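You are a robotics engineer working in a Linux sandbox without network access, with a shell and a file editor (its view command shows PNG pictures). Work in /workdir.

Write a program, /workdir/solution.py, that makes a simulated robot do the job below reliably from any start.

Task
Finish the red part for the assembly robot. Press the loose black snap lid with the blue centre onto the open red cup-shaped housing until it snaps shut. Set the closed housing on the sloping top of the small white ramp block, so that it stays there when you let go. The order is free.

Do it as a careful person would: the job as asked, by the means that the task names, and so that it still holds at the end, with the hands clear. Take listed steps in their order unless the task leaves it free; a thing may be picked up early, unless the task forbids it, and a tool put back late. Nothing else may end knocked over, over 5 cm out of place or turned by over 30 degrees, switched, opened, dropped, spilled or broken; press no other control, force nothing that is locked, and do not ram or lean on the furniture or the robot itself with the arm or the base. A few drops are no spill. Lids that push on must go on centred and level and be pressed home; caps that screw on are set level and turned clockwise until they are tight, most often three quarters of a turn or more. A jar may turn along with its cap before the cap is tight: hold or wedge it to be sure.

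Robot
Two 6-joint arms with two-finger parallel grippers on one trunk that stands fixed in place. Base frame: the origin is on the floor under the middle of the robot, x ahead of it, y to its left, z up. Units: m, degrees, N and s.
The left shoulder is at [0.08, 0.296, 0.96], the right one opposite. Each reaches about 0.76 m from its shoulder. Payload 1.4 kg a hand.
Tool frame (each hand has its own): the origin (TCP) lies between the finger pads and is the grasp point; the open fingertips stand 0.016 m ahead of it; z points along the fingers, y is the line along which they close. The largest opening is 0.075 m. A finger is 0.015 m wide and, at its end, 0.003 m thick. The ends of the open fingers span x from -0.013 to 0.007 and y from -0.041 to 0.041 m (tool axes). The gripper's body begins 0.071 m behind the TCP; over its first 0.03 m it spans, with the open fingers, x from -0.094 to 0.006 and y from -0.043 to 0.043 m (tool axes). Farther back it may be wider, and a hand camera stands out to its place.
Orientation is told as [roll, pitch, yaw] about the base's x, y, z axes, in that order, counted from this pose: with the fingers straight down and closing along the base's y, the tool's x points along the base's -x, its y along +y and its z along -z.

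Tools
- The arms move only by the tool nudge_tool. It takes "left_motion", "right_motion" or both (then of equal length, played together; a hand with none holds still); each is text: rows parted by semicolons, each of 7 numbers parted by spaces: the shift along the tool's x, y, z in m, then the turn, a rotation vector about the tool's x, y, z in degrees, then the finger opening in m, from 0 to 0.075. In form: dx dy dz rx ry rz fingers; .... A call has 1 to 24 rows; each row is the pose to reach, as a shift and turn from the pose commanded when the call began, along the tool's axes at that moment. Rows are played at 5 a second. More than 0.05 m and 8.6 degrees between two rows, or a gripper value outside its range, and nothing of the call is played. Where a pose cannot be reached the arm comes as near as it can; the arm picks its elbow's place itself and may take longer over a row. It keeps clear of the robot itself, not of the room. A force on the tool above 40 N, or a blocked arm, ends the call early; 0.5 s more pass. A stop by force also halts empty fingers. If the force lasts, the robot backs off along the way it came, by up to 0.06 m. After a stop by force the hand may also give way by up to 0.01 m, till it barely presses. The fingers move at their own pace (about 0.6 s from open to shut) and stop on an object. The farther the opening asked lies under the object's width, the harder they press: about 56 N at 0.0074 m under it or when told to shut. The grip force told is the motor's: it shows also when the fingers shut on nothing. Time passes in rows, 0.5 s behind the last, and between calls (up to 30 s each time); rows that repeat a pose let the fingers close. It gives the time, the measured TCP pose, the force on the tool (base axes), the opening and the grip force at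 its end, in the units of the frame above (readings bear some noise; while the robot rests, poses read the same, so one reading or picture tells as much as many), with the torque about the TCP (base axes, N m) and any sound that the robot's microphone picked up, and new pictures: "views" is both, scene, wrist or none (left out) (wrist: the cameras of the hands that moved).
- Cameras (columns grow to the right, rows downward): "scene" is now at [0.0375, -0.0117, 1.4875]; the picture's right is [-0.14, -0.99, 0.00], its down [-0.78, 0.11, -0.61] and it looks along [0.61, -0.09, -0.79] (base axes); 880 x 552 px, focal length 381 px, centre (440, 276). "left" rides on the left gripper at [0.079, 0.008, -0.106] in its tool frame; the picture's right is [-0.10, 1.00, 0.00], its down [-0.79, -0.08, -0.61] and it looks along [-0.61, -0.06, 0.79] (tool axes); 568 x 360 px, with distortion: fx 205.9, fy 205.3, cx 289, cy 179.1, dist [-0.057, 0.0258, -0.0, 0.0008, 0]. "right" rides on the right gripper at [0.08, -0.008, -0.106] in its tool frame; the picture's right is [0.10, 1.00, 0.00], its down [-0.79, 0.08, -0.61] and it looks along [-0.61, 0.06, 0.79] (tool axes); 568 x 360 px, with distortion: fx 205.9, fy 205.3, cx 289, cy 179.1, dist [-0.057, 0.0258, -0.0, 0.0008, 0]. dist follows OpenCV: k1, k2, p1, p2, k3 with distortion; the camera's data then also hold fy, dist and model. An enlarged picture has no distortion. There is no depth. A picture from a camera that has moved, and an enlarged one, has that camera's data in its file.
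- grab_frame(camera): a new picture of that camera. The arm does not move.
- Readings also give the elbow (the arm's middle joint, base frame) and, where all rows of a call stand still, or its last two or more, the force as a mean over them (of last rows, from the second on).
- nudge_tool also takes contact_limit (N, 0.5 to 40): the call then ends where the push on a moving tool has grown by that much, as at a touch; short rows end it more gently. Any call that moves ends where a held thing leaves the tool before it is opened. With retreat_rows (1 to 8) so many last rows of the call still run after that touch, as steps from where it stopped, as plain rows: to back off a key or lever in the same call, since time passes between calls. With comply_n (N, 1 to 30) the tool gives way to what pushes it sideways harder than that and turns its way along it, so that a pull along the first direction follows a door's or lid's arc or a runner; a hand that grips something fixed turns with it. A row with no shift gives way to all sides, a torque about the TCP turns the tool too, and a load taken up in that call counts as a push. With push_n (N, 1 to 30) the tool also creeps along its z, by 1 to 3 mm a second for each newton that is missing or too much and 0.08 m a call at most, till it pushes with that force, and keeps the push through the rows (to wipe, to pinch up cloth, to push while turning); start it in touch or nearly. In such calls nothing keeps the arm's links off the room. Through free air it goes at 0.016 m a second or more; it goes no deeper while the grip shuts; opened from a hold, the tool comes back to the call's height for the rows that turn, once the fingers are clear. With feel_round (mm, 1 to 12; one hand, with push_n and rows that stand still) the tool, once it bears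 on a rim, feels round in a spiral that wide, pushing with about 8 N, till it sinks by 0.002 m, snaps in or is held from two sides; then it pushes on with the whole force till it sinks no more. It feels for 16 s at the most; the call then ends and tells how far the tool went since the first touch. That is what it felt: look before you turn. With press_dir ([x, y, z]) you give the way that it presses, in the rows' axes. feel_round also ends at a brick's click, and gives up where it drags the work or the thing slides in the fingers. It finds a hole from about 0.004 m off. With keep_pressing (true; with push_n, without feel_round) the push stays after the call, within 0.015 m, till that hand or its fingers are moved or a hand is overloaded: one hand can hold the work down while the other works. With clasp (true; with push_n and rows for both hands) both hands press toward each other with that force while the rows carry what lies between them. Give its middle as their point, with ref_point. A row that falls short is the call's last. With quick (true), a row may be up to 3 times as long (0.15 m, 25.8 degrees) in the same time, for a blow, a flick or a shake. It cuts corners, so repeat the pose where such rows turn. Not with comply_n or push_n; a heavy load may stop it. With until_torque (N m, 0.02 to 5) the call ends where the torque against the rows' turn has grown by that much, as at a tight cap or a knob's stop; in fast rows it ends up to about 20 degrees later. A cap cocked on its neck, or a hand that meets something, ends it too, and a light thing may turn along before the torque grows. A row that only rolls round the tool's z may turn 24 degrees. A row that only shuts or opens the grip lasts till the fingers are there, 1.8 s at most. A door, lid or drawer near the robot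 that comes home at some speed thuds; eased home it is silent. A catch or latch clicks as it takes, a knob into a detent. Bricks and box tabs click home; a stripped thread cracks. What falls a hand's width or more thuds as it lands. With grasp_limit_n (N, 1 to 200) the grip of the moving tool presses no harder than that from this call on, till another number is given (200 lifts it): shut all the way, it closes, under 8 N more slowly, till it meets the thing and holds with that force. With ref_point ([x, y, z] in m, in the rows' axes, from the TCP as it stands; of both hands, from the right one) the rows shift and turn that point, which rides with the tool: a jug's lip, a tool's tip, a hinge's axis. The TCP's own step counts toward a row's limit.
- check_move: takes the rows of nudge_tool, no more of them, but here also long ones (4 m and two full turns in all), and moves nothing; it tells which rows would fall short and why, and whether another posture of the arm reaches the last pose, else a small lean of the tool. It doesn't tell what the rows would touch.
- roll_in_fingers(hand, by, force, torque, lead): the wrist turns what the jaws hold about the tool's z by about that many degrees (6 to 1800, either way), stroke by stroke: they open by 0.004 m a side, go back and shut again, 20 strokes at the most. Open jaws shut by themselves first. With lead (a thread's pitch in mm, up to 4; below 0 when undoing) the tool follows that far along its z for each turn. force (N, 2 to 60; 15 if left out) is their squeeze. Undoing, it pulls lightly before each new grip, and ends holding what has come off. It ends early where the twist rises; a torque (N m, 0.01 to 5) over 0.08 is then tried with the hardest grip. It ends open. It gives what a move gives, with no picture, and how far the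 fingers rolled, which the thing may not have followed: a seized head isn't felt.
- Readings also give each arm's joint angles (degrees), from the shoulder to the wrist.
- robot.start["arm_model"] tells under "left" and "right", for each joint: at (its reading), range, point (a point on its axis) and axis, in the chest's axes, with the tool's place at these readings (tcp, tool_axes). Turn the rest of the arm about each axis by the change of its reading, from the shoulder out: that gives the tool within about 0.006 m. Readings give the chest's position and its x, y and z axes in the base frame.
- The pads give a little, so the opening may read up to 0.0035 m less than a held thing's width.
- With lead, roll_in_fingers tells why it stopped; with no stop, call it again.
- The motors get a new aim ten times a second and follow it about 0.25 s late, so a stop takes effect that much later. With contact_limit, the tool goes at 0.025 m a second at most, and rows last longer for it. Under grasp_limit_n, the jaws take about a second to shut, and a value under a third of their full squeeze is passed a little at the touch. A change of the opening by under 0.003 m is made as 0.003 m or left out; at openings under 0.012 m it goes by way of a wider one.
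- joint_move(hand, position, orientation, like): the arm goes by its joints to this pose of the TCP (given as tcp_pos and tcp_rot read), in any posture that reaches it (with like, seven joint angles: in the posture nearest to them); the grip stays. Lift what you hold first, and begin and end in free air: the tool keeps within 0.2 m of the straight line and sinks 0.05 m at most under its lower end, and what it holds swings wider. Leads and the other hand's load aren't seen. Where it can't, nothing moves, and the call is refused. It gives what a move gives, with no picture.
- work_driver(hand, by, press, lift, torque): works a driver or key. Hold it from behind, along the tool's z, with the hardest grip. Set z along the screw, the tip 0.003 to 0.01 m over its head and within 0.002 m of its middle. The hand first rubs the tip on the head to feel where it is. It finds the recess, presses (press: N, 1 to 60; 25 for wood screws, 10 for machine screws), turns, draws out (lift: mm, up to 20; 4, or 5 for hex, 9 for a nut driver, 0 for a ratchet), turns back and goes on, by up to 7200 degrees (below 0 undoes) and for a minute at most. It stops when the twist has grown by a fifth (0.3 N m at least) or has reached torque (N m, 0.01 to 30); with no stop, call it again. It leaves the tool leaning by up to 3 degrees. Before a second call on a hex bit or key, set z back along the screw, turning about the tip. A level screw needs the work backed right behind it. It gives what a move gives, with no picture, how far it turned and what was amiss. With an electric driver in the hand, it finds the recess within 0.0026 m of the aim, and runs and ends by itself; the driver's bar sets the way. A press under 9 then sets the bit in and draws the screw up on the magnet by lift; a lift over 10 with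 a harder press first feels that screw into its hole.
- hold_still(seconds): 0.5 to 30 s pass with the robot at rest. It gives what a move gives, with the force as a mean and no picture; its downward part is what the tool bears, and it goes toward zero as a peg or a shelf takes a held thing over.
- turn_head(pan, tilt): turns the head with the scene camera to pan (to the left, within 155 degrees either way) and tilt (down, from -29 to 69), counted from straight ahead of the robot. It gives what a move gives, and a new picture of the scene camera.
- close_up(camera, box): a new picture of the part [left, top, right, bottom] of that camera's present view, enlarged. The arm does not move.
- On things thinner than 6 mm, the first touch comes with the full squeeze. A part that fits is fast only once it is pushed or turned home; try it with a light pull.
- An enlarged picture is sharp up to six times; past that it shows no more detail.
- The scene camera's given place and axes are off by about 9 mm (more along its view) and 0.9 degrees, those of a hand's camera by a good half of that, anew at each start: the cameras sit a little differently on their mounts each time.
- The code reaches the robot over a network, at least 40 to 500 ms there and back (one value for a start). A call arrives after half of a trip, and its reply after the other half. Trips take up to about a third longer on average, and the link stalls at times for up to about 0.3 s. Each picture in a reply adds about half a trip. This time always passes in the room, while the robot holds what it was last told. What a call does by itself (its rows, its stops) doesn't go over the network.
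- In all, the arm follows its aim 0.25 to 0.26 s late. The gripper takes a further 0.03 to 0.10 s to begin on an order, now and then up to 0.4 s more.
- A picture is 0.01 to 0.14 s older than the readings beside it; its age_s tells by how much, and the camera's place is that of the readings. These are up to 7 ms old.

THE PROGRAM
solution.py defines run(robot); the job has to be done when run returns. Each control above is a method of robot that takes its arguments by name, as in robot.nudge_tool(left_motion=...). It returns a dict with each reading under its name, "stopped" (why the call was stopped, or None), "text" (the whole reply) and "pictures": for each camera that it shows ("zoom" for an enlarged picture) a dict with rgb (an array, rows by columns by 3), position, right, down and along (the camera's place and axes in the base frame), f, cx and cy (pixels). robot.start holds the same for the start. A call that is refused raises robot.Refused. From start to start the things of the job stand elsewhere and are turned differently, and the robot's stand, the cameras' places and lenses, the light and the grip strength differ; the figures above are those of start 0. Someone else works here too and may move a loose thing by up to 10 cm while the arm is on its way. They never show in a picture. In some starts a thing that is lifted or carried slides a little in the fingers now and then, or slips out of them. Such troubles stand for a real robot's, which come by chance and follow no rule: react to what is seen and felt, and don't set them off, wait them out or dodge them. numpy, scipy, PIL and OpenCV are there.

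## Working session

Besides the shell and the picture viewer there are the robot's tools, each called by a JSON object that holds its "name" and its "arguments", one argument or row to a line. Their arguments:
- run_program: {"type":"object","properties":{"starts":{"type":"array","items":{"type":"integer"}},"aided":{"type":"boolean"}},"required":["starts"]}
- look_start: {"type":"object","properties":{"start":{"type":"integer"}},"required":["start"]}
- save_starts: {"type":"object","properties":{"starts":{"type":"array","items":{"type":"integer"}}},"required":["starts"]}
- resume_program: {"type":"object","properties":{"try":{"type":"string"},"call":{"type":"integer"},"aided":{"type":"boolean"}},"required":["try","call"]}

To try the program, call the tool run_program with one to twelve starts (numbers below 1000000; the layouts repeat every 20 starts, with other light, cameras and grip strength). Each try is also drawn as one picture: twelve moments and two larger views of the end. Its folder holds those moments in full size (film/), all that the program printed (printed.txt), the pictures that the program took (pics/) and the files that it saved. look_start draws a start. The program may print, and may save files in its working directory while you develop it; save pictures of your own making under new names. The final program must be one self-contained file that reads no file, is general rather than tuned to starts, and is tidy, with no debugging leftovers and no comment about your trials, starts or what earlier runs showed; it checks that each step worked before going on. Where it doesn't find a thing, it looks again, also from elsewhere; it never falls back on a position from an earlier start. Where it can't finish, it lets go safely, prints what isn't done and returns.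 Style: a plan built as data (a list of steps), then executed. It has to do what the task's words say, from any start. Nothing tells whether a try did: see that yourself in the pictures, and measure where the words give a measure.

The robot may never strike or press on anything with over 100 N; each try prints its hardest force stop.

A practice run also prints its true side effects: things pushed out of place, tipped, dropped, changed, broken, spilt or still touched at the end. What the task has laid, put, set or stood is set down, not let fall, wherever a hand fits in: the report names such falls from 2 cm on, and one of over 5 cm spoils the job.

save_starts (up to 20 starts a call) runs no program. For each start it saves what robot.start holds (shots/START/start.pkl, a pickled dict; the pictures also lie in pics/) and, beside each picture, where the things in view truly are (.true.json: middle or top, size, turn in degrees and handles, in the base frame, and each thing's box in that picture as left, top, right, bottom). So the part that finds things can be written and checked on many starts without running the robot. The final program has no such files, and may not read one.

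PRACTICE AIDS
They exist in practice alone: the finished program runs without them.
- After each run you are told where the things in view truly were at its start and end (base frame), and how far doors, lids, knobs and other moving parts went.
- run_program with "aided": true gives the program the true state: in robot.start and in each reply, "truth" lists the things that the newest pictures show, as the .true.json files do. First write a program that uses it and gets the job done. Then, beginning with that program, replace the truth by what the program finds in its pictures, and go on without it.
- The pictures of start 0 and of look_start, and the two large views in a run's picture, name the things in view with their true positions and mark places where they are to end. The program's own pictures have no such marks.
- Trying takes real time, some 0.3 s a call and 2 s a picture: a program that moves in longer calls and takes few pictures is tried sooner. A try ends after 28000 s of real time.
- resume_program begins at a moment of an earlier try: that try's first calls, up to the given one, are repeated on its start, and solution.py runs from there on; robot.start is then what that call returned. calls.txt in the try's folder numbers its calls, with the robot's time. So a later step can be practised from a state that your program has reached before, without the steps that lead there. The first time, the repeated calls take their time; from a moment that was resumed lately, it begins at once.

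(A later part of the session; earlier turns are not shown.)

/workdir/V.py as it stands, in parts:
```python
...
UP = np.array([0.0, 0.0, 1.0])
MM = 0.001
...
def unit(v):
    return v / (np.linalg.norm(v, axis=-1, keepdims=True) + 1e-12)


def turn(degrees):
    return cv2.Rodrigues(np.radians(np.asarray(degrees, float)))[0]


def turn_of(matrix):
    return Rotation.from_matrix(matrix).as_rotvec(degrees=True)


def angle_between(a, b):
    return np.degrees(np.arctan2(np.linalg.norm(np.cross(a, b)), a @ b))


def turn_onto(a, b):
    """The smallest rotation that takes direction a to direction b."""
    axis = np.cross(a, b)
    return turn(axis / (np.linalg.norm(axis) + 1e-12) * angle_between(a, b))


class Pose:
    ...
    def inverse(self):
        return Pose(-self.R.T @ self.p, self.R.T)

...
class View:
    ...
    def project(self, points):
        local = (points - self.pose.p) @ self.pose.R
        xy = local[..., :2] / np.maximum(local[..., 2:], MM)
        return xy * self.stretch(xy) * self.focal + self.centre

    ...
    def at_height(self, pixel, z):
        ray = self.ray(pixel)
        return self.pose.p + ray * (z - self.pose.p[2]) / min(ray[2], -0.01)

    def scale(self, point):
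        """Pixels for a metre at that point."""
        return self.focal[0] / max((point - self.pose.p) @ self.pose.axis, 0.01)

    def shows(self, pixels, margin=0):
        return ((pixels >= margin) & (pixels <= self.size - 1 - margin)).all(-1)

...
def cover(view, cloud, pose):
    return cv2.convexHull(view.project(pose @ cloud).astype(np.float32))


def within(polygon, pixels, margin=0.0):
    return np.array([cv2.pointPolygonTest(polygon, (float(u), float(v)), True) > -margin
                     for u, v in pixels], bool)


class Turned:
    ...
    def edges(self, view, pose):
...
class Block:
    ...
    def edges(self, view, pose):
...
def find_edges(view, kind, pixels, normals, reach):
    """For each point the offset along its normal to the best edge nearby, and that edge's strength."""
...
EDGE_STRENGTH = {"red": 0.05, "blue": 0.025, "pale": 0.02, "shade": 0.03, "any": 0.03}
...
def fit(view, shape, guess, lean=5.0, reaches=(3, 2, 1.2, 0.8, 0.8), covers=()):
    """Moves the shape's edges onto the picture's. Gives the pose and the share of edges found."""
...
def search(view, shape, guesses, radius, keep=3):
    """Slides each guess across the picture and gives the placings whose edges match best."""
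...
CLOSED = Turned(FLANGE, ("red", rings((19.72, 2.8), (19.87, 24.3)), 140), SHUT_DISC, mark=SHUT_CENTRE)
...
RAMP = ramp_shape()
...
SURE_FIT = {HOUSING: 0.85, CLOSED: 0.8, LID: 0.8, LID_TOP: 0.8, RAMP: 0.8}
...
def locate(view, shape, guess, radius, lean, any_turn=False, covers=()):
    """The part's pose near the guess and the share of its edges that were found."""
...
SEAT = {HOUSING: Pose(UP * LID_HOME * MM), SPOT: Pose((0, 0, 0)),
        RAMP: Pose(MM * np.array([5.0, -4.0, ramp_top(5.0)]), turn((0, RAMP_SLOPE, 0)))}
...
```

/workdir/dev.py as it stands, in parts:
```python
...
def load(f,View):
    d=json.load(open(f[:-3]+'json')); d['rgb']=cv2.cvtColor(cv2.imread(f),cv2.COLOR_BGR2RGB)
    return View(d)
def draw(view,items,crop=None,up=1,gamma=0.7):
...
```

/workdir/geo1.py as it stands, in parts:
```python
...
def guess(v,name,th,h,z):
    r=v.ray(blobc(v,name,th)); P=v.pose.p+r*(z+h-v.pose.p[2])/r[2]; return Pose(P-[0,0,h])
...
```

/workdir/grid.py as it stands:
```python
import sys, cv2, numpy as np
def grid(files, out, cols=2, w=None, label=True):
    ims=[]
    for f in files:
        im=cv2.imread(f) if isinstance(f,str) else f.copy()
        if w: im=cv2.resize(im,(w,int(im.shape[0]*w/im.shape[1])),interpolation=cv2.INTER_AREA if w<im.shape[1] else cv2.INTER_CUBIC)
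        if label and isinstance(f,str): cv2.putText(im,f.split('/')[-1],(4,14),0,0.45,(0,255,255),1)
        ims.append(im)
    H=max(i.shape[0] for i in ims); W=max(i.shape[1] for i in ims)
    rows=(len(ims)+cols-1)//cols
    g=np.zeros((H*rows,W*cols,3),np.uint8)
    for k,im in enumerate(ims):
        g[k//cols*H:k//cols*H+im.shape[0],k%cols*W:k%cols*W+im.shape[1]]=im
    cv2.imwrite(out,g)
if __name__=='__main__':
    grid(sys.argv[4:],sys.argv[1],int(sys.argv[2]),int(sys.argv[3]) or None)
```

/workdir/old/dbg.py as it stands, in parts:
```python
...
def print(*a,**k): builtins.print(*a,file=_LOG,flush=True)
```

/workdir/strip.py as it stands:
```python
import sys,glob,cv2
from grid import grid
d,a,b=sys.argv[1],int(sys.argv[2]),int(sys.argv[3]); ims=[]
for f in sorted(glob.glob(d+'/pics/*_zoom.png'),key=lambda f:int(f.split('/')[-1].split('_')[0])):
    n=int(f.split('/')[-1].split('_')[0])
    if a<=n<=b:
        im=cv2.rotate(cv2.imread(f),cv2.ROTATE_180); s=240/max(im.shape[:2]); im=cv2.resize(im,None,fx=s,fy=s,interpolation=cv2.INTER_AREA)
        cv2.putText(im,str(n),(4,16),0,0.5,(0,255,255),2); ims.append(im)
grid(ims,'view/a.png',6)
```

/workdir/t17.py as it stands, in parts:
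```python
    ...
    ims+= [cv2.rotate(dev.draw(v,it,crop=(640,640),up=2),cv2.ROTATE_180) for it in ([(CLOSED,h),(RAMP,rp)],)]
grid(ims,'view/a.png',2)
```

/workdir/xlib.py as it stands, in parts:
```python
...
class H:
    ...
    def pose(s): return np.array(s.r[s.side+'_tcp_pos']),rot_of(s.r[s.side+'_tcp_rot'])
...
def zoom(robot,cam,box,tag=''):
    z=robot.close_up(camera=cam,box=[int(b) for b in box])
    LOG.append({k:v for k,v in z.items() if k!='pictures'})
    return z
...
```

```bash
cd /workdir && export OMP_NUM_THREADS=1; cat > t22.py <<'EOF'
import numpy as np,cv2
from V import *
import dev
from grid import grid
v=dev.load('runs/037_start294/pics/111_zoom.png',View)
h,s=locate(v,CLOSED,Pose((0.4327,0.0666,0.9457),turn(UP*14)@turn((0,22,0))),0.008,6); cov=[cover(v,CLOSED.cloud,h)]
def show(p):
    im=dev.draw(v,[],up=2)
    for kind,pts,nr in RAMP.edges(v,p):
        px=v.project(p@pts); keep=v.shows(px,4)&~within(cov[0],px,v.scale(p.p)*MM)
        off,st=find_edges(v,kind,px[keep],nr[keep],3); st=st/EDGE_STRENGTH[kind]
        ok=(np.abs(off)<1.5)&(st>1); print(kind,len(ok),ok.mean().round(2),np.median(st).round(1))
        for q,o in zip((px[keep]+.5)*2-.5,ok): cv2.circle(im,tuple(int(a) for a in q.round()),2,((0,255,0) if kind=='pale' else (255,160,0)) if o else (0,0,255),-1)
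    return cv2.rotate(im,cv2.ROTATE_180)[250:,200:900]
ims=[]
for g in (Pose((0.4393,0.0757,0.913),turn((3.8,-4.6,16.7))),Pose((0.4345,0.0795,0.9195),turn((0,0,13)))):
    p,sh=fit(v,RAMP,g,6,covers=cov); print(p.p,turn_of(p.R),sh); ims.append(show(p))
grid(ims,'view/a.png',2)
EOF
python3 t22.py
```

```text
[0.4393 0.0757 0.913 ] [ 3.7755 -4.6006 16.6856] 0.6746411483253588
pale 74 0.53 3.3
shade 135 0.76 3.0
[0.4346 0.0766 0.9198] [-1.5827 -1.4658 15.2849] 0.6746411483253588
pale 72 0.65 3.2
shade 137 0.69 3.1
```

View /workdir/view/a.png

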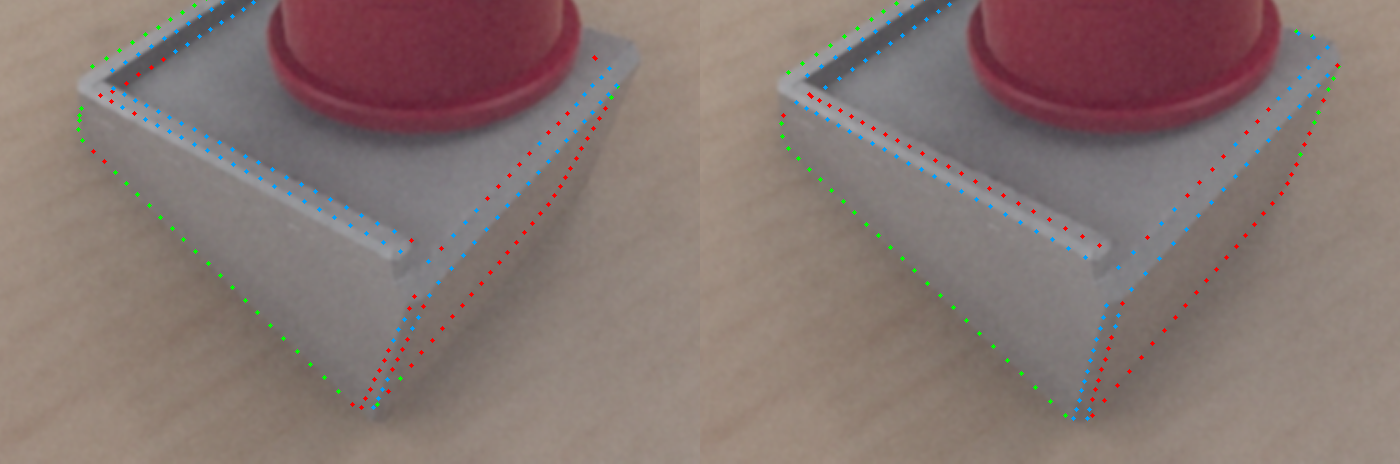

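```bash
cd /workdir && export OMP_NUM_THREADS=1; cat > t23.py <<'EOF'
import pickle,json,numpy as np
from V import *
def raw(r):
    j=json.load(open(r['file'][:-3]+'json')); return Pose(j['position'],Rotation.from_matrix(np.column_stack([j[k] for k in('right','down','along')])).as_matrix())
seqs=pickle.load(open('ramp_bench.pkl','rb'))
A=[];S=[];C=[]
for s in seqs:
    if len(s['looks'])<3 or s['run'].startswith(('033','038_start293')): continue
    p=s['pick']
    if angle_between(p['pose'][1][:,2],UP)>10: continue
    fix=raw(p).inverse()@Pose(*p['cam'])
    P=[]
    for i,r in enumerate(s['looks']):
        w=raw(r)@fix@Pose(*r['cam']).inverse()@Pose(*r['pose'])
        A.append((i,angle_between(w.axis,UP),(r['pose'][0][2]-p['pose'][0][2])*1000,r['share'],angle_between(r['pose'][1][:,2],r['guess'][1][:,2])))
        P.append(r['pose'][0])
    P=np.array(P)*1000
    C.append((np.linalg.norm((P[2:]-P[2])[:,:2],axis=1).max(),np.linalg.norm((P[1:]-P[1])[:,:2],axis=1).max(),len(P),s['run']))
A=np.array(A); q=[0,1,5,25,50,75,95,99,100]
for name,sel in (('first',A[:,0]==0),('later',A[:,0]>=2)):
    print(name); 
    for k,n in ((1,'lean vs pick'),(2,'z vs pick'),(3,'share'),(4,'lean step')): print('  ',n,np.percentile(A[sel,k],q).round(2))
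print('shift since 3rd look',np.percentile([c[0] for c in C],q).round(1)); print('since 2nd',np.percentile([c[1] for c in C],q).round(1)); print(sorted(C)[-6:])
print('looks',np.percentile([c[2] for c in C],q))
EOF
python3 t23.py
```

```text
first
   lean vs pick [0.21 0.28 0.39 0.74 1.1  1.96 2.53 2.8  3.03]
   z vs pick [-8.38 -6.73 -5.83 -2.42 -1.04  1.15  2.9   5.7   6.79]
   share [0.54 0.62 0.66 0.73 0.77 0.82 0.89 0.93 0.94]
   lean step [0.2  0.27 0.38 0.78 1.11 1.93 2.54 2.84 3.02]
later
   lean vs pick [0.07 0.16 0.35 0.83 1.36 2.15 2.83 3.39 4.72]
   z vs pick [-10.41  -8.21  -7.28  -2.66  -0.94   0.44   4.51   6.83   7.77]
   share [0.63 0.67 0.7  0.76 0.8  0.83 0.88 0.9  0.93]
   lean step [0.01 0.02 0.05 0.12 0.21 0.43 1.08 2.44 3.95]
shift since 3rd look [0.1 0.2 0.3 0.8 1.6 2.4 4.  4.7 6.5]
since 2nd [0.5 0.5 0.6 1.3 2.3 2.9 4.1 6.2 6.3]
[(np.float64(3.8563522589143497), np.float64(3.8015502520782345), 6, '031_start227'), (np.float64(3.9564587404368305), np.float64(4.0478531237986894), 9, '035_start260'), (np.float64(4.024359949896294), np.float64(3.047742389477342), 9, '038_start294'), (np.float64(4.0968216321872), np.float64(3.1031696938874203), 6, '025_start141'), (np.float64(4.210658206315254), np.float64(3.9140869960731646), 5, '029_start217'), (np.float64(6.4723205586574775), np.float64(6.291139836831337), 10, '030_start196')]
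looks [ 4.    4.77  5.    5.    5.    6.    9.15 12.23 13.  ]
```

```bash
cd /workdir && export OMP_NUM_THREADS=1; cat > t24.py <<'EOF'
# replays 294's looks at the ramp with variants of the lean prior
import sys,numpy as np
import V
from V import *
import dev
D='runs/037_start294/pics/%03d_zoom.png'
def loc(view,shape,guess,radius,lean,cost,covers):
    fits=[fit(view,shape,guess,lean,covers=covers)]
    if fits[0][1]>=SURE_FIT[shape]: return fits[0]
    sight=guess.p-view.pose.p
    guesses=[Pose(guess.p+unit(sight)*d,guess.R@turn(UP*y)) for d in (-0.016,-0.008,0,0.008,0.016) for y in (-5,0,5)]
    fits+=[fit(view,shape,s,lean,covers=covers) for s in search(view,shape,guesses,radius,keep=4)]
    return max(fits,key=lambda r:r[1]-cost*angle_between(r[0].axis,guess.axis))
import glob
print([f[-12:-9] for f in sorted(glob.glob('runs/037_start294/pics/*zoom.png')) if 90<int(f[-12:-9])<110])
if __name__=='__main__':
  for pick,hp,load,looks,rp,yaw in ((int(sys.argv[1]),(0.534,0.161,0.92),int(sys.argv[2]),[int(a) for a in sys.argv[3].split(',')]+[108,111,114,117],(0.43,0.092,0.92),14),(160,(0.39,0.0,0.92),166,[167,168,171,173,175,177,180],(0.402,0.092,0.92),12)):
    v=dev.load(D%pick,View); g=Pose(v.at_height(v.size/2,0.935)-UP*.015); h,s=locate(v,CLOSED,g,0.02,6); h,s=locate(v,CLOSED,h,0.01,6)
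    fix0=v.pose.R.T@turn_onto(h.axis,UP)@v.pose.R; rel=v.pose.inverse()@h; print('pick',h.p.round(4),round(s,2),turn_of(fix0).round(1))
    v=dev.load(D%load,View); h,s=locate(v,CLOSED,v.pose@rel,0.01,6); rel=v.pose.inverse()@h
    for lean,cost in ((6,0),(6,0.02),(2,0.02),(1,0.02)):
        fix=fix0; ramp=Pose(rp,turn(UP*yaw)); out=[]
        for i,n in enumerate(looks):
            v=dev.load(D%n,View); R0=v.pose.R; v.pose=Pose(v.pose.p,R0@fix); h=v.pose@rel
            p,s=loc(v,RAMP,ramp,(0.035,0.012,0.008)[min(i,2)],lean,cost,[cover(v,CLOSED.cloud,h)])
            gap=((p@SEAT[RAMP]).inverse()@h.p)[2]
            T=turn_onto(p.axis,UP); fix=R0.T@T@v.pose.R; ramp=Pose(v.pose.p+T@(p.p-v.pose.p),T@p.R)
            out.append(f"{np.linalg.norm(turn_of(fix0.T@fix)):.1f}/{gap*1000:.0f}/{s:.2f}")
        print(lean,cost,' '.join(out))
EOF
python3 -c "import t24"; python3 strip.py runs/037_start294 90 108
```

```text
['091', '092', '095', '097', '099', '101', '104', '105', '106', '108']
```

View /workdir/view/a.png

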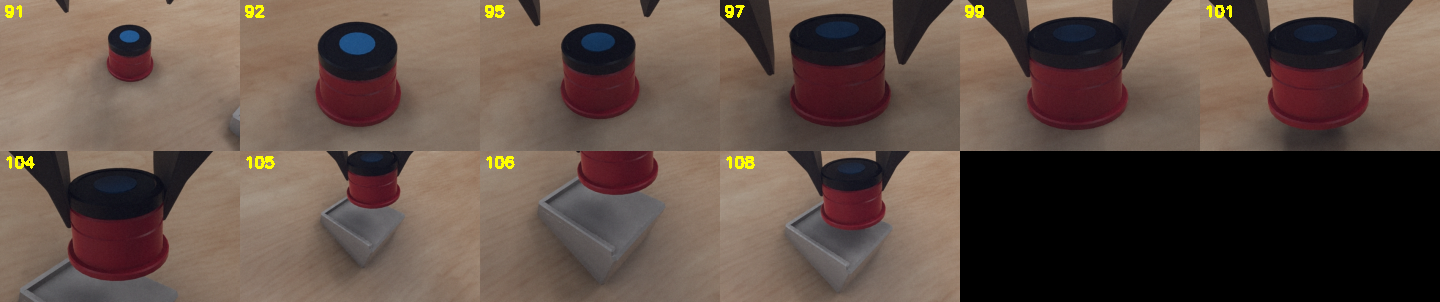

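```bash
cd /workdir && wc -l vis.py parts.py arm.py hand.py job.py dbg.py && cat mk.sh && ls
```

```text
  321 vis.py
  119 parts.py
   95 arm.py
  258 hand.py
  516 job.py
   48 dbg.py
 1357 total
# debug build; `sh mk.sh final` strips the DBG lines
if [ "$1" = final ]; then cat vis.py parts.py arm.py hand.py job.py | grep -v '^ *DBG' > solution.py
else cat vis.py parts.py arm.py hand.py dbg.py job.py > solution.py; fi
cat vis.py parts.py arm.py hand.py job.py | grep -v '^ *DBG' > V.py
V.py
__pycache__
arm.py
dbg.py
dev.py
ends.py
exp.py
exp2.py
exp3.py
exp4.py
exp5.py
exp6.py
exp7.py
exp_lid.py
flat_cases.pkl
geo1.py
geo2.py
geo3.py
geo4.py
geo5.py
geo6.py
geo7.py
grid.py
hand.py
id1.py
id2.py
id3.py
job.py
keep
kin.py
mk.sh
old
parts.py
pics
plot.py
push.npy
ramp_bench.pkl
ramp_fits.pkl
ramp_views.pkl
runs
rv.py
shots
solution.py
st.py
start0
strip.py
t1.py
t10.py
t11.py
t12.py
t13.py
t14.py
t15.py
t16.py
t17.py
t18.py
t19.py
t2.py
t20.py
t21.py
t22.py
t23.py
t24.py
t3.py
t4.py
t5.py
t6.py
t7.py
t8.py
t9.py
view
vis.py
xlib.py
```

```bash
cd /workdir && cat job.py
```

```text
# ---------------------------------------------------------------- choosing how to hold a part

SEAT = {HOUSING: Pose(UP * LID_HOME * MM), SPOT: Pose((0, 0, 0)),
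        RAMP: Pose(MM * np.array([5.0, -4.0, ramp_top(5.0)]), turn((0, RAMP_SLOPE, 0)))}
SHORT_OF_LIP = Pose((-0.0105, 0, 0))
GRIP_HEIGHT = {LID: 0.0046, HOUSING: 0.011, CLOSED: 0.012}      # of the fingertips above the part's foot
TILTS = (28, 31, 25, 34, 22, 37, 40, 43, 46, 49, 53, 57)        # of the fingers against the part's axis
SWINGS = (0, 10, -10, 20, -20, 30, -30, 45, -45)                # of the hand about the part's axis
LEANS = {HOUSING: (0,), SPOT: (0,), RAMP: (0, 4, 8, 12, 16, 20)}    # of the load against its seat
SNAP_FORCE = 22.0
AMPLE_ROOM = 0.015
AMPLE_REACH, LEAST_REACH = 0.014, 0.002
PRESS_REACH = 0.006                                             # more reach to spare for pressing
DETOUR_COST = 2.5


def gaps(points, radii, others):
    """For each of the other parts, how near these balls come to it."""
    return [((pose.inverse() @ points @ shape.hull[:, :3].T + shape.hull[:, 3]).max(1) - radii).min()
            for shape, pose in others]


def parts_but(places, part):
    return [(shape, pose) for shape, pose in places.items() if shape not in (part, SPOT)]


def stance(hand, place, grip, others, spare, force=0.0):
    """The best way round to hold a part at that place, with reach to spare: a cost, and the tool's pose or None."""
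    arm, (points, radii) = hand.arm, hand_balls(READY)
    heading = arm.heading(place.p) - np.degrees(np.arctan2(-grip.R[0, 1], grip.R[1, 1]))
    options = []
    for swing in SWINGS:
        tool = Pose(place.p, turn_onto(UP, place.axis) @ turn(UP * (heading + swing))) @ grip
        rooms = np.array(gaps(tool @ points, radii, others) + [(tool @ points[-1])[2] - radii[-1] - BENCH_Z])
        if rooms.min() > 0:
            options.append((abs(swing) / 15 + 400 * np.maximum(AMPLE_ROOM - rooms, 0).sum(), tool))
    for cost, tool in sorted(options, key=lambda option: option[0])[:4]:
        joints = hand.joints_for(tool.shifted(arm.outward(place.p) * spare + UP * 0.015))
        if joints is not None and arm.stray(joints, arm.lag_for(joints, tool.R @ TIP, -UP * force)) < LONGEST_LAG:
            return cost, tool
    return np.inf, None


def seating(hand, part, onto, places, grip, spare, force=0.0):
    """The same on the part's seat. On a far ramp it may come down leaning, on the near edge of its foot."""
    seat = places[onto] @ (SEAT[onto] @ SHORT_OF_LIP if onto is RAMP else SEAT[onto])
    spare = spare + PRESS_REACH * (onto is HOUSING)
    for lean in LEANS[onto]:
        leaning = Pose(seat.p + seat.axis * FLANGE_RADIUS * MM * np.sin(np.radians(lean)),
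                       turn(np.cross(hand.arm.outward(seat.p), UP) * lean) @ seat.R)
        cost, tool = stance(hand, leaning, grip, parts_but(places, part), spare, force)
        if tool:
            return cost + lean / 4, tool
    return np.inf, None


def grasp_for(hand, part, onto, places, spare_here, spare_there):
    """The grasp that suits both the part's place and its seat: a cost, and the tool's pose or None."""
    best, force = (np.inf, None), SNAP_FORCE * (onto is HOUSING)
    for tilt in TILTS:
        bias = abs(tilt - TILTS[0]) / (4 if onto is HOUSING else 8)
        if bias < best[0]:
            R = tool_turn(0, tilt)
            grip = Pose(UP * GRIP_HEIGHT[part] - R @ TIP, R)
            cost, tool = stance(hand, places[part], grip, parts_but(places, part), spare_here)
            if tool:
                cost += bias + seating(hand, part, onto, places, grip, spare_there, force)[0]
            if cost < best[0]:
                best = cost, tool
    return best


# ---------------------------------------------------------------- the job

Step = namedtuple("Step", "action hand part onto")
Landing = namedtuple("Landing", "off_centre off_level aimed_gap widest_gap")

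ROUNDS = 14
LANDING_TRIES = 20
TRAVEL_HEIGHT = 0.075
CARRY_HEIGHT = {LID: 0.038, HOUSING: 0.02, CLOSED: 0.02}
GRIP_SLACK = {LID: 0.0012, HOUSING: 0.003, CLOSED: 0.003}
LANDING = {HOUSING: Landing(0.0014, 3.2, 0.0012, 0.0037), RAMP: Landing(0.0022, 6.0, 0.001, 0.003)}
HEAD_AIMS = ((5, 50), (25, 50), (-20, 50), (5, 62))
PUSHES = (8, 6, 2, 2, 2, 2, 2)
HOME_GAP = 0.0009
ASKEW_LEAN, ASKEW_GAP = 3.5, 0.002


class Job:
    def __init__(self, robot):
        self.robot = robot
        self.head = Eye(robot)
        self.hands = [Hand(robot, side) for side in ("left", "right")]
        self.places = {}
        self.snapped = self.askew = False
        self.spare = AMPLE_REACH
        self.aim = None

    @property
    def body(self):
        return CLOSED if self.snapped else HOUSING

    def on_ramp(self):
        if self.askew or CLOSED not in self.places or RAMP not in self.places:
            return False
        seat, housing = self.places[RAMP] @ SEAT[RAMP], self.places[CLOSED]
        return np.linalg.norm(housing.p - seat.p) < 0.015 and angle_between(housing.axis, seat.axis) < 10

    # -------- looking

    def viewpoints(self):
        for pan, tilt in HEAD_AIMS:
            self.head.whole = self.head.take(self.robot.turn_head(pan=pan, tilt=tilt))
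            yield self.head
        self.robot.turn_head(pan=HEAD_AIMS[0][0], tilt=HEAD_AIMS[0][1])
        for hand in self.hands:
            for heading in (10, -30):
                hand.travel(hand.arm.station(heading, 0.34, 10))
                hand.overview()
                yield hand
            self.park(hand)

    def survey(self):
        """Parks the arms and finds the parts, from one viewpoint after another."""
        wanted = (RAMP, CLOSED) if self.snapped else (RAMP, HOUSING, LID)
        earlier, self.places = self.places, {}
        for hand in self.hands:
            self.park(hand)
        for eye in self.viewpoints():
            for part in wanted:
                if part not in self.places:
                    self.find(eye, part, earlier.get(part))
            if len(self.places) == len(wanted):
                for hand in self.hands:
                    self.park(hand)
                self.head.overview()
                return
        missing = " and the ".join(NAME[part] for part in wanted if part not in self.places)
        self.places = {part: pose for part, pose in earlier.items() if part is RAMP}
        raise Trouble(f"the {missing} cannot be seen")

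    def find(self, eye, part, earlier):
        """Looks closely at each likely place; the height of what a part stands on gives its range."""
        guesses, middle = patches(eye.whole, part)[:4], UP * PATCH[part][1]
        if part is RAMP and earlier and all(np.linalg.norm(guess.p - earlier.p) > 0.03 for guess in guesses):
            guesses.append(Pose((*earlier.p[:2], BENCH_Z)))
        under = {LID: HOUSING, CLOSED: RAMP}.get(part)
        if under in self.places:
            on_top = self.places[under] @ SEAT[under]
            shown = eye.whole.at_height(eye.whole.project(on_top @ middle), BENCH_Z + middle[2])
            guesses = [on_top if np.linalg.norm((guess.p - shown)[:2]) < 0.03 else guess for guess in guesses]
        best = GOOD_FIT[part]
        for guess in guesses:
            view = eye.close_up(guess @ part.cloud, 0.03)
            seen, share = eye.spot(view, part, guess, 0.03, any_turn=part is RAMP)
            if share >= best:
                place = view.at_height(view.project(seen.p), guess.p[2])
                best, self.places[part] = share, Pose(place, turn_onto(seen.axis, guess.axis) @ seen.R)

    def hiding(self, hand, part):
        """The parts that may stand in front of this one, as the hand's camera sees them."""
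        def distance(pose):
            return np.linalg.norm(pose.p - hand.whole.pose.p)

        things = [(shape, pose) for shape, pose in parts_but(self.places, part)
                  if shape is not hand.load and 0.06 < distance(pose) < distance(self.places[part]) - 0.03]
        return things + ([(hand.load, hand.load_pose)] if hand.load else [])

    def refind(self, hand, part, radius, view=None):
        guess = self.places[part]
        view = view or hand.close_up(guess @ part.cloud, radius)
        seen, share = hand.spot(view, part, guess, radius, self.hiding(hand, part))
        if share < GOOD_FIT[part]:
            raise Trouble(f"the {NAME[part]} is not where it was")
        self.places[part] = hand.level_by(seen, guess.axis)

    def arrive(self, hand, part):
        """Takes the first close looks at a part. What the estimate was off by, the others are off by too.

        A large error means that the part has been moved, unless it is the same as before the last survey:
        then it lies in the cameras.
        """
        guess = self.places[part]
        try:
            self.refind(hand, part, 0.035)
        except Trouble:
            if hand.load:
                raise
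            self.refind(hand, part, 0.07)
        self.refind(hand, part, 0.012)
        error = self.places[part].p - guess.p
        DBGSAY("ARRIVE", NAME[part], (error * 1000).round(0))
        large = np.linalg.norm(error) > 0.04 or abs(error[2]) > 0.022
        if large and all(np.linalg.norm(error - earlier) > 0.015 for earlier in hand.large_errors):
            hand.large_errors.append(error)
            raise Trouble(f"the {NAME[part]} seems to have been moved")
        for other in self.places:
            if other is not part:
                self.places[other] = self.places[other].shifted(error)

    def check_load(self, hand, view=None):
        """Sees how the load sits in the fingers now."""
        shape, guess = LID_TOP if hand.load is LID else hand.load, hand.load_pose
        seen, share = hand.spot(view or hand.close_up(guess @ shape.cloud, 0.008), shape, guess, 0.008)
        if share < FAIR_FIT:
            raise Trouble(f"the {NAME[hand.load]} has shifted in the fingers")
        hand.held = hand.pose.inverse() @ seen

    def sight(self, hand, onto):
        """How far the load is off centre, off level and above its seat, from one picture of both."""
        points = np.vstack([self.places[onto] @ onto.cloud, hand.load_pose @ hand.load.cloud])
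        view = hand.close_up(points, 0.005)
        self.check_load(hand, view)
        self.refind(hand, onto, 0.008, view)
        DBGSIGHT(self, hand, onto)
        load, aim = hand.load_pose, self.places[onto] @ self.aim
        return np.linalg.norm((load.p - aim.p)[:2]), angle_between(load.axis, aim.axis), load.p[2] - aim.p[2]

    def stands_askew(self, hand):
        """Whether the closed housing rides on the ramp's lip or rail, from one picture of both."""
        housing, ramp = self.places[CLOSED], self.places[RAMP]
        view = hand.close_up(np.vstack([housing @ CLOSED.cloud, ramp @ RAMP.cloud]), 0.008)
        housing, _ = hand.spot(view, CLOSED, housing, 0.008)
        seen, share = hand.spot(view, RAMP, ramp, 0.012, [(CLOSED, housing)])
        on_slope = ((seen if share >= GOOD_FIT[RAMP] else ramp) @ SEAT[RAMP]).inverse() @ housing
        raised = (on_slope @ rings((FLANGE_RADIUS, 0)))[:, 2].max()
        DBGSAY("FLAT", (on_slope.p * 1000).round(1), round(angle_between(on_slope.axis, UP), 1), round(raised * 1000, 1), round(share, 2))
        return angle_between(on_slope.axis, UP) > ASKEW_LEAN and raised > ASKEW_GAP

    # -------- planning

    def transfer(self, part, onto, places, spare):
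        """The cost of taking a part to its seat, and that transfer with the best hand for it."""
        costs = [grasp_for(hand, part, onto, places, spare, spare)[0] + 10 * hand.arm.reach(places[onto].p)
                 for hand in self.hands]
        return min(costs), (self.hands[np.argmin(costs)], part, onto)

    def route(self, places, spare):
        """The cost and the list of the transfers that finish the job from these places."""
        legs = [self.transfer(CLOSED, RAMP, {CLOSED: places[self.body], RAMP: places[RAMP]}, spare)]
        if not self.snapped:
            legs.insert(0, self.transfer(LID, HOUSING, places, spare))
        return sum(cost for cost, _ in legs), [move for _, move in legs]

    def free_spots(self, hands):
        """Bare places on the bench, well clear of the parts, the handiest for these hands first."""
        others = parts_but(self.places, None)
        spots = [spot for spot in bare_places(self.head.whole)
                 if all(np.linalg.norm(spot.p - pose.p) > 0.09 for _, pose in others)]
        return sorted(spots, key=lambda spot: max(hand.arm.reach(spot.p) for hand in hands))

    def best_route(self, spare):
        """Straight, or after the housing or the lid has been moved to where both hands reach it well."""
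        cost, moves = self.route(self.places, spare)
        spots = self.free_spots(self.hands)[:8]
        for part in (CLOSED,) if self.snapped else (HOUSING, LID):
            for spot in spots:
                rest_cost, rest = self.route({**self.places, part: spot}, spare)
                if rest_cost + DETOUR_COST < cost:
                    first_cost, first = self.transfer(part, SPOT, {**self.places, SPOT: spot}, spare)
                    if first_cost < np.inf:
                        cost, moves, self.places[SPOT] = rest_cost + DETOUR_COST, [first, *rest], spot
                if rest_cost < np.inf:
                    break
        return moves if cost < np.inf else None

    def clearing(self, part):
        """A transfer that only takes this part to a free spot."""
        for spot in self.free_spots(self.hands)[:8]:
            self.places[SPOT] = spot
            cost, move = self.transfer(part, SPOT, self.places, LEAST_REACH)
            if cost < np.inf:
                return [move]
        return None

    def plan(self):
        """The steps to take next."""
        if self.on_ramp():
            return []
        if not self.snapped and np.linalg.norm((self.places[LID].p - self.places[HOUSING].p)[:2]) < 0.038:
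            moves = self.clearing(LID)
        else:
            moves = self.best_route(self.spare) or self.best_route(LEAST_REACH) or self.clearing(self.body)
        if not moves:
            raise Trouble("the parts are out of reach")
        finish = {SPOT: self.set_down, HOUSING: self.press_home, RAMP: self.set_on_ramp}
        return [Step(action, hand, part, onto) for hand, part, onto in moves
                for action in (self.pick, finish[onto], self.review)]

    # -------- moves that the steps share

    def rise(self, hand):
        short = BENCH_Z + TRAVEL_HEIGHT - hand.tip[2]
        if short > 0.008:
            hand.travel(hand.pose.shifted(UP * short))

    def park(self, hand):
        home = hand.arm.station(40, 0.25, 0)
        if np.linalg.norm(home.p - hand.pose.p) > 0.03:
            self.rise(hand)
            hand.opening = WIDE
            hand.travel(home)

    def reachable(self, tool, part):
        if not tool:
            self.spare += 0.005
            raise Trouble(f"the {NAME[part]} is hard to reach")
        return tool

    def seated(self, hand, onto):
        """The tool's pose with the load on its seat; that is the aim from now on."""
        tools = (seating(hand, hand.load, onto, self.places, hand.held.inverse(), spare)[1]
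                 for spare in (AMPLE_REACH / 2, LEAST_REACH))
        tool = self.reachable(next(filter(None, tools), None), onto)
        self.aim = self.places[onto].inverse() @ tool @ hand.held
        DBGSAY("AIM", NAME[onto], "lean", round(angle_between(self.aim.axis, SEAT[onto].axis), 1))
        return tool

    def carry(self, hand, onto, rise):
        """Takes the load to above its seat, as low as the parts on the way allow."""
        goal, others = self.seated(hand, onto).shifted(UP * rise), parts_but(self.places, hand.load)
        points, radii = hand_balls(hand.width)
        foot = hand.held @ hand.load.cloud[::6]
        points, radii = np.vstack([points, foot]), np.r_[radii, np.zeros(len(foot))]
        for height in self.places[RAMP].p[2] + np.arange(CARRY_HEIGHT[hand.load], 0.07, 0.005):
            start, end = (pose.shifted(UP * max(height - (pose @ hand.held).p[2], least))
                          for pose, least in ((hand.pose, 0.012), (goal, 0.0)))
            way = [start.toward(end, part) for part in np.linspace(0, 1, 15)]
            if all(min(gaps(pose @ points, radii, others)) > 0.01 for pose in way):
                break
        hand.travel(start, stride=0.012)
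        self.check_load(hand)
        hand.travel(end, stride=0.02)
        self.check_load(hand)

    def landings(self, hand, onto):
        """Lowers the load to its seat, anew after each miss; yields the gap whenever it is there, centred and level."""
        limit = LANDING[onto]
        self.arrive(hand, onto)
        hand.travel(self.seated(hand, onto).shifted(UP * 0.018), stride=0.012)
        self.sight(hand, onto)
        for _ in range(LANDING_TRIES):
            self.seated(hand, onto)
            aim = self.places[onto] @ self.aim
            R = turn_onto(hand.load_pose.axis, aim.axis) @ hand.pose.R
            hand.go(Pose(aim.p + UP * 0.01 - R @ hand.held.p, R), near=0.003, stride=0.01)
            off_centre, off_level, gap = self.sight(hand, onto)
            for _ in range(5):
                if off_centre > limit.off_centre or off_level > limit.off_level:
                    break
                if gap < limit.widest_gap:
                    yield gap
                else:
                    hand.sink(gap - limit.aimed_gap)
                off_centre, off_level, gap = self.sight(hand, onto)
            if gap < 0.006:
                hand.sink(-0.007)
                self.sight(hand, onto)
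        raise Trouble(f"the {NAME[hand.load]} does not come down on the middle of the {NAME[onto]}")

    def push(self, hand):
        """Presses the lid harder and harder, as far as the arm can; tells whether it has snapped home."""
        point, pushed = hand.load_pose.p, 0.0
        hand.sounds.clear()
        try:
            for force in PUSHES:
                more = hand.arm.lag_for(hand.joints, point - hand.pose.p, -UP * force)
                if hand.heard("snap") or hand.arm.stray(hand.joints, hand.lag + more) > LONGEST_LAG:
                    break
                hand.lean_on(point, -UP * force)
                pushed += force
            hand.lean_on(point, UP * pushed)
        finally:
            self.snapped = hand.heard("snap")
        DBGSAY("PUSH", pushed, self.snapped)
        return self.snapped

    def holds_fast(self, hand):
        """Tries the lid with a light pull: the housing comes along if it has snapped home."""
        height = hand.pose.p[2]
        hand.sink(-0.012)
        self.places[HOUSING] = self.places[HOUSING].shifted(UP * (hand.pose.p[2] - height) / 2)
        self.snapped = self.sight(hand, HOUSING)[2] < 2 * HOME_GAP and hand.pose.p[2] > height + 0.005
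        if self.snapped:
            hand.touch_down()
        return self.snapped

    def release(self, hand, part, place, opening=READY):
        """Opens the fingers, draws them back, and sees that the part has stayed."""
        self.places[part] = place
        hand.ease()
        hand.set_fingers(opening)
        hand.travel(hand.pose.shifted(-0.04 * hand.pose.axis), stride=0.012)
        self.refind(hand, part, 0.015)

    # -------- the steps

    def pick(self, hand, part, onto):
        def grasp():
            return self.reachable(grasp_for(hand, part, onto, self.places, LEAST_REACH, self.spare)[1]
                                  or grasp_for(hand, part, onto, self.places, LEAST_REACH, LEAST_REACH)[1], part)

        over = part.cloud[:, 2].max() - GRIP_HEIGHT[part]
        if not hand.knows_camera:
            hand.learn_camera()
        hand.travel(grasp().shifted(UP * (over + 0.045)))
        self.arrive(hand, part)
        grip = self.places[part].inverse() @ grasp()
        hand.opening = READY
        hand.travel(self.places[part] @ grip.shifted(UP * (over + 0.012)), stride=0.015)
        self.refind(hand, part, 0.015)
        hand.go(self.places[part] @ grip.shifted(UP * 0.004), stride=0.01)
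        for _ in range(10):
            self.refind(hand, part, 0.008)
            miss = self.places[part] @ (UP * GRIP_HEIGHT[part]) - hand.tip
            DBGSAY("GRIPMISS", (miss * 1000).round(1))
            if np.linalg.norm(miss[:2]) < 0.002 and abs(miss[2]) < GRIP_SLACK[part]:
                break
            hand.creep(miss, least=np.array([0.001, 0.8 * GRIP_SLACK[part], 0.001]))
        else:
            raise Trouble(f"the fingers do not settle round the {NAME[part]}")
        hand.set_fingers(SHUT)
        if not hand.grips:
            raise Trouble(f"the fingers missed the {NAME[part]}")
        hand.load, hand.held = part, hand.pose.inverse() @ self.places[part]
        self.check_load(hand)

    def set_down(self, hand, part, onto):
        self.carry(hand, onto, 0.018)
        hand.touch_down()
        self.check_load(hand)
        self.release(hand, part, Pose(hand.load_pose.p))

    def press_home(self, hand, part, onto):
        self.carry(hand, onto, 0.02)
        for gap in self.landings(hand, onto):
            if self.push(hand) or (gap < HOME_GAP and self.holds_fast(hand)):
                break
        DBGSIGHT2(self, hand, onto, 'AFTER')
        del self.places[LID], self.places[HOUSING]
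        self.release(hand, CLOSED, Pose(hand.load_pose.p - SEAT[HOUSING].p))

    def set_on_ramp(self, hand, part, onto):
        """The fingers open wide, so that the housing slides down to the lip without coming to lean on one."""
        self.carry(hand, onto, 0.03)
        next(self.landings(hand, onto))
        self.release(hand, part, self.places[onto] @ SEAT[onto], WIDE)
        self.askew = self.stands_askew(hand)
        DBGSAY("ONRAMP", (((self.places[RAMP] @ SEAT[RAMP]).inverse() @ self.places[CLOSED].p) * 1000).round(1))
        if not self.on_ramp():
            raise Trouble("the closed housing does not stand flat on the ramp")

    def review(self, hand, part, onto):
        """With the hands clear, sees that everything stands where the plan has it."""
        expected = self.places
        self.survey()
        errors = [(pose.p - expected[thing].p)[:2] for thing, pose in self.places.items()]
        DBGSAY("REVIEW", *((e * 1000).round(0) for e in errors))
        if np.linalg.norm(np.ptp(errors, axis=0)) > 0.03:
            raise Trouble("a part has been moved")
        if onto is RAMP and not self.on_ramp():
            raise Trouble("the closed housing has not stayed on the ramp")

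    # -------- after a failed step

    def put_aside(self, hand):
        hand.ease()
        self.head.overview()
        for spot in self.free_spots([hand]):
            self.places[SPOT] = Pose((*spot.p[:2], self.places[RAMP].p[2]))
            if seating(hand, hand.load, SPOT, self.places, hand.held.inverse(), AMPLE_REACH)[1]:
                return self.set_down(hand, hand.load, SPOT)

    def let_go(self, hand):
        """Puts down whatever the hand still holds, on a free spot if there is one, and opens the fingers."""
        if hand.load is LID and self.snapped:
            hand.load = None
        for _ in range(2):
            if hand.load and hand.grips:
                with suppress(Trouble):
                    self.put_aside(hand)
        if hand.load and hand.grips:
            hand.touch_down()
        hand.load = None
        if hand.opening == SHUT and hand.width > 0.005:
            hand.ease()
            hand.set_fingers(READY)


def run(robot):
    job = Job(robot)
    for _ in range(ROUNDS):
        try:
            for hand in job.hands:
                job.let_go(hand)
            job.survey()
            plan = job.plan()
            DBGSAY("PLAN", [(s.hand.name[0], NAME.get(s.part), NAME.get(s.onto)) for s in plan[::3]])
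            for action, hand, part, onto in plan:
                DBGSAY("STEP", action.__name__, hand.name, NAME.get(part), NAME.get(onto))
                action(hand, part, onto)
            if job.on_ramp():
                print("Done: the lid is snapped shut and the closed housing stands on the ramp.")
                return
        except (Trouble, robot.Refused) as trouble:
            DBGSAY("TROUBLE", trouble)
            print(f"A step failed: {trouble}.")
    for hand in job.hands:
        with suppress(Trouble, robot.Refused):
            job.let_go(hand)
            job.park(hand)
    print("Not done:", "the closed housing is not seen to stand on the ramp." if job.snapped
          else "the lid is not snapped shut, and the housing is not on the ramp.")
```

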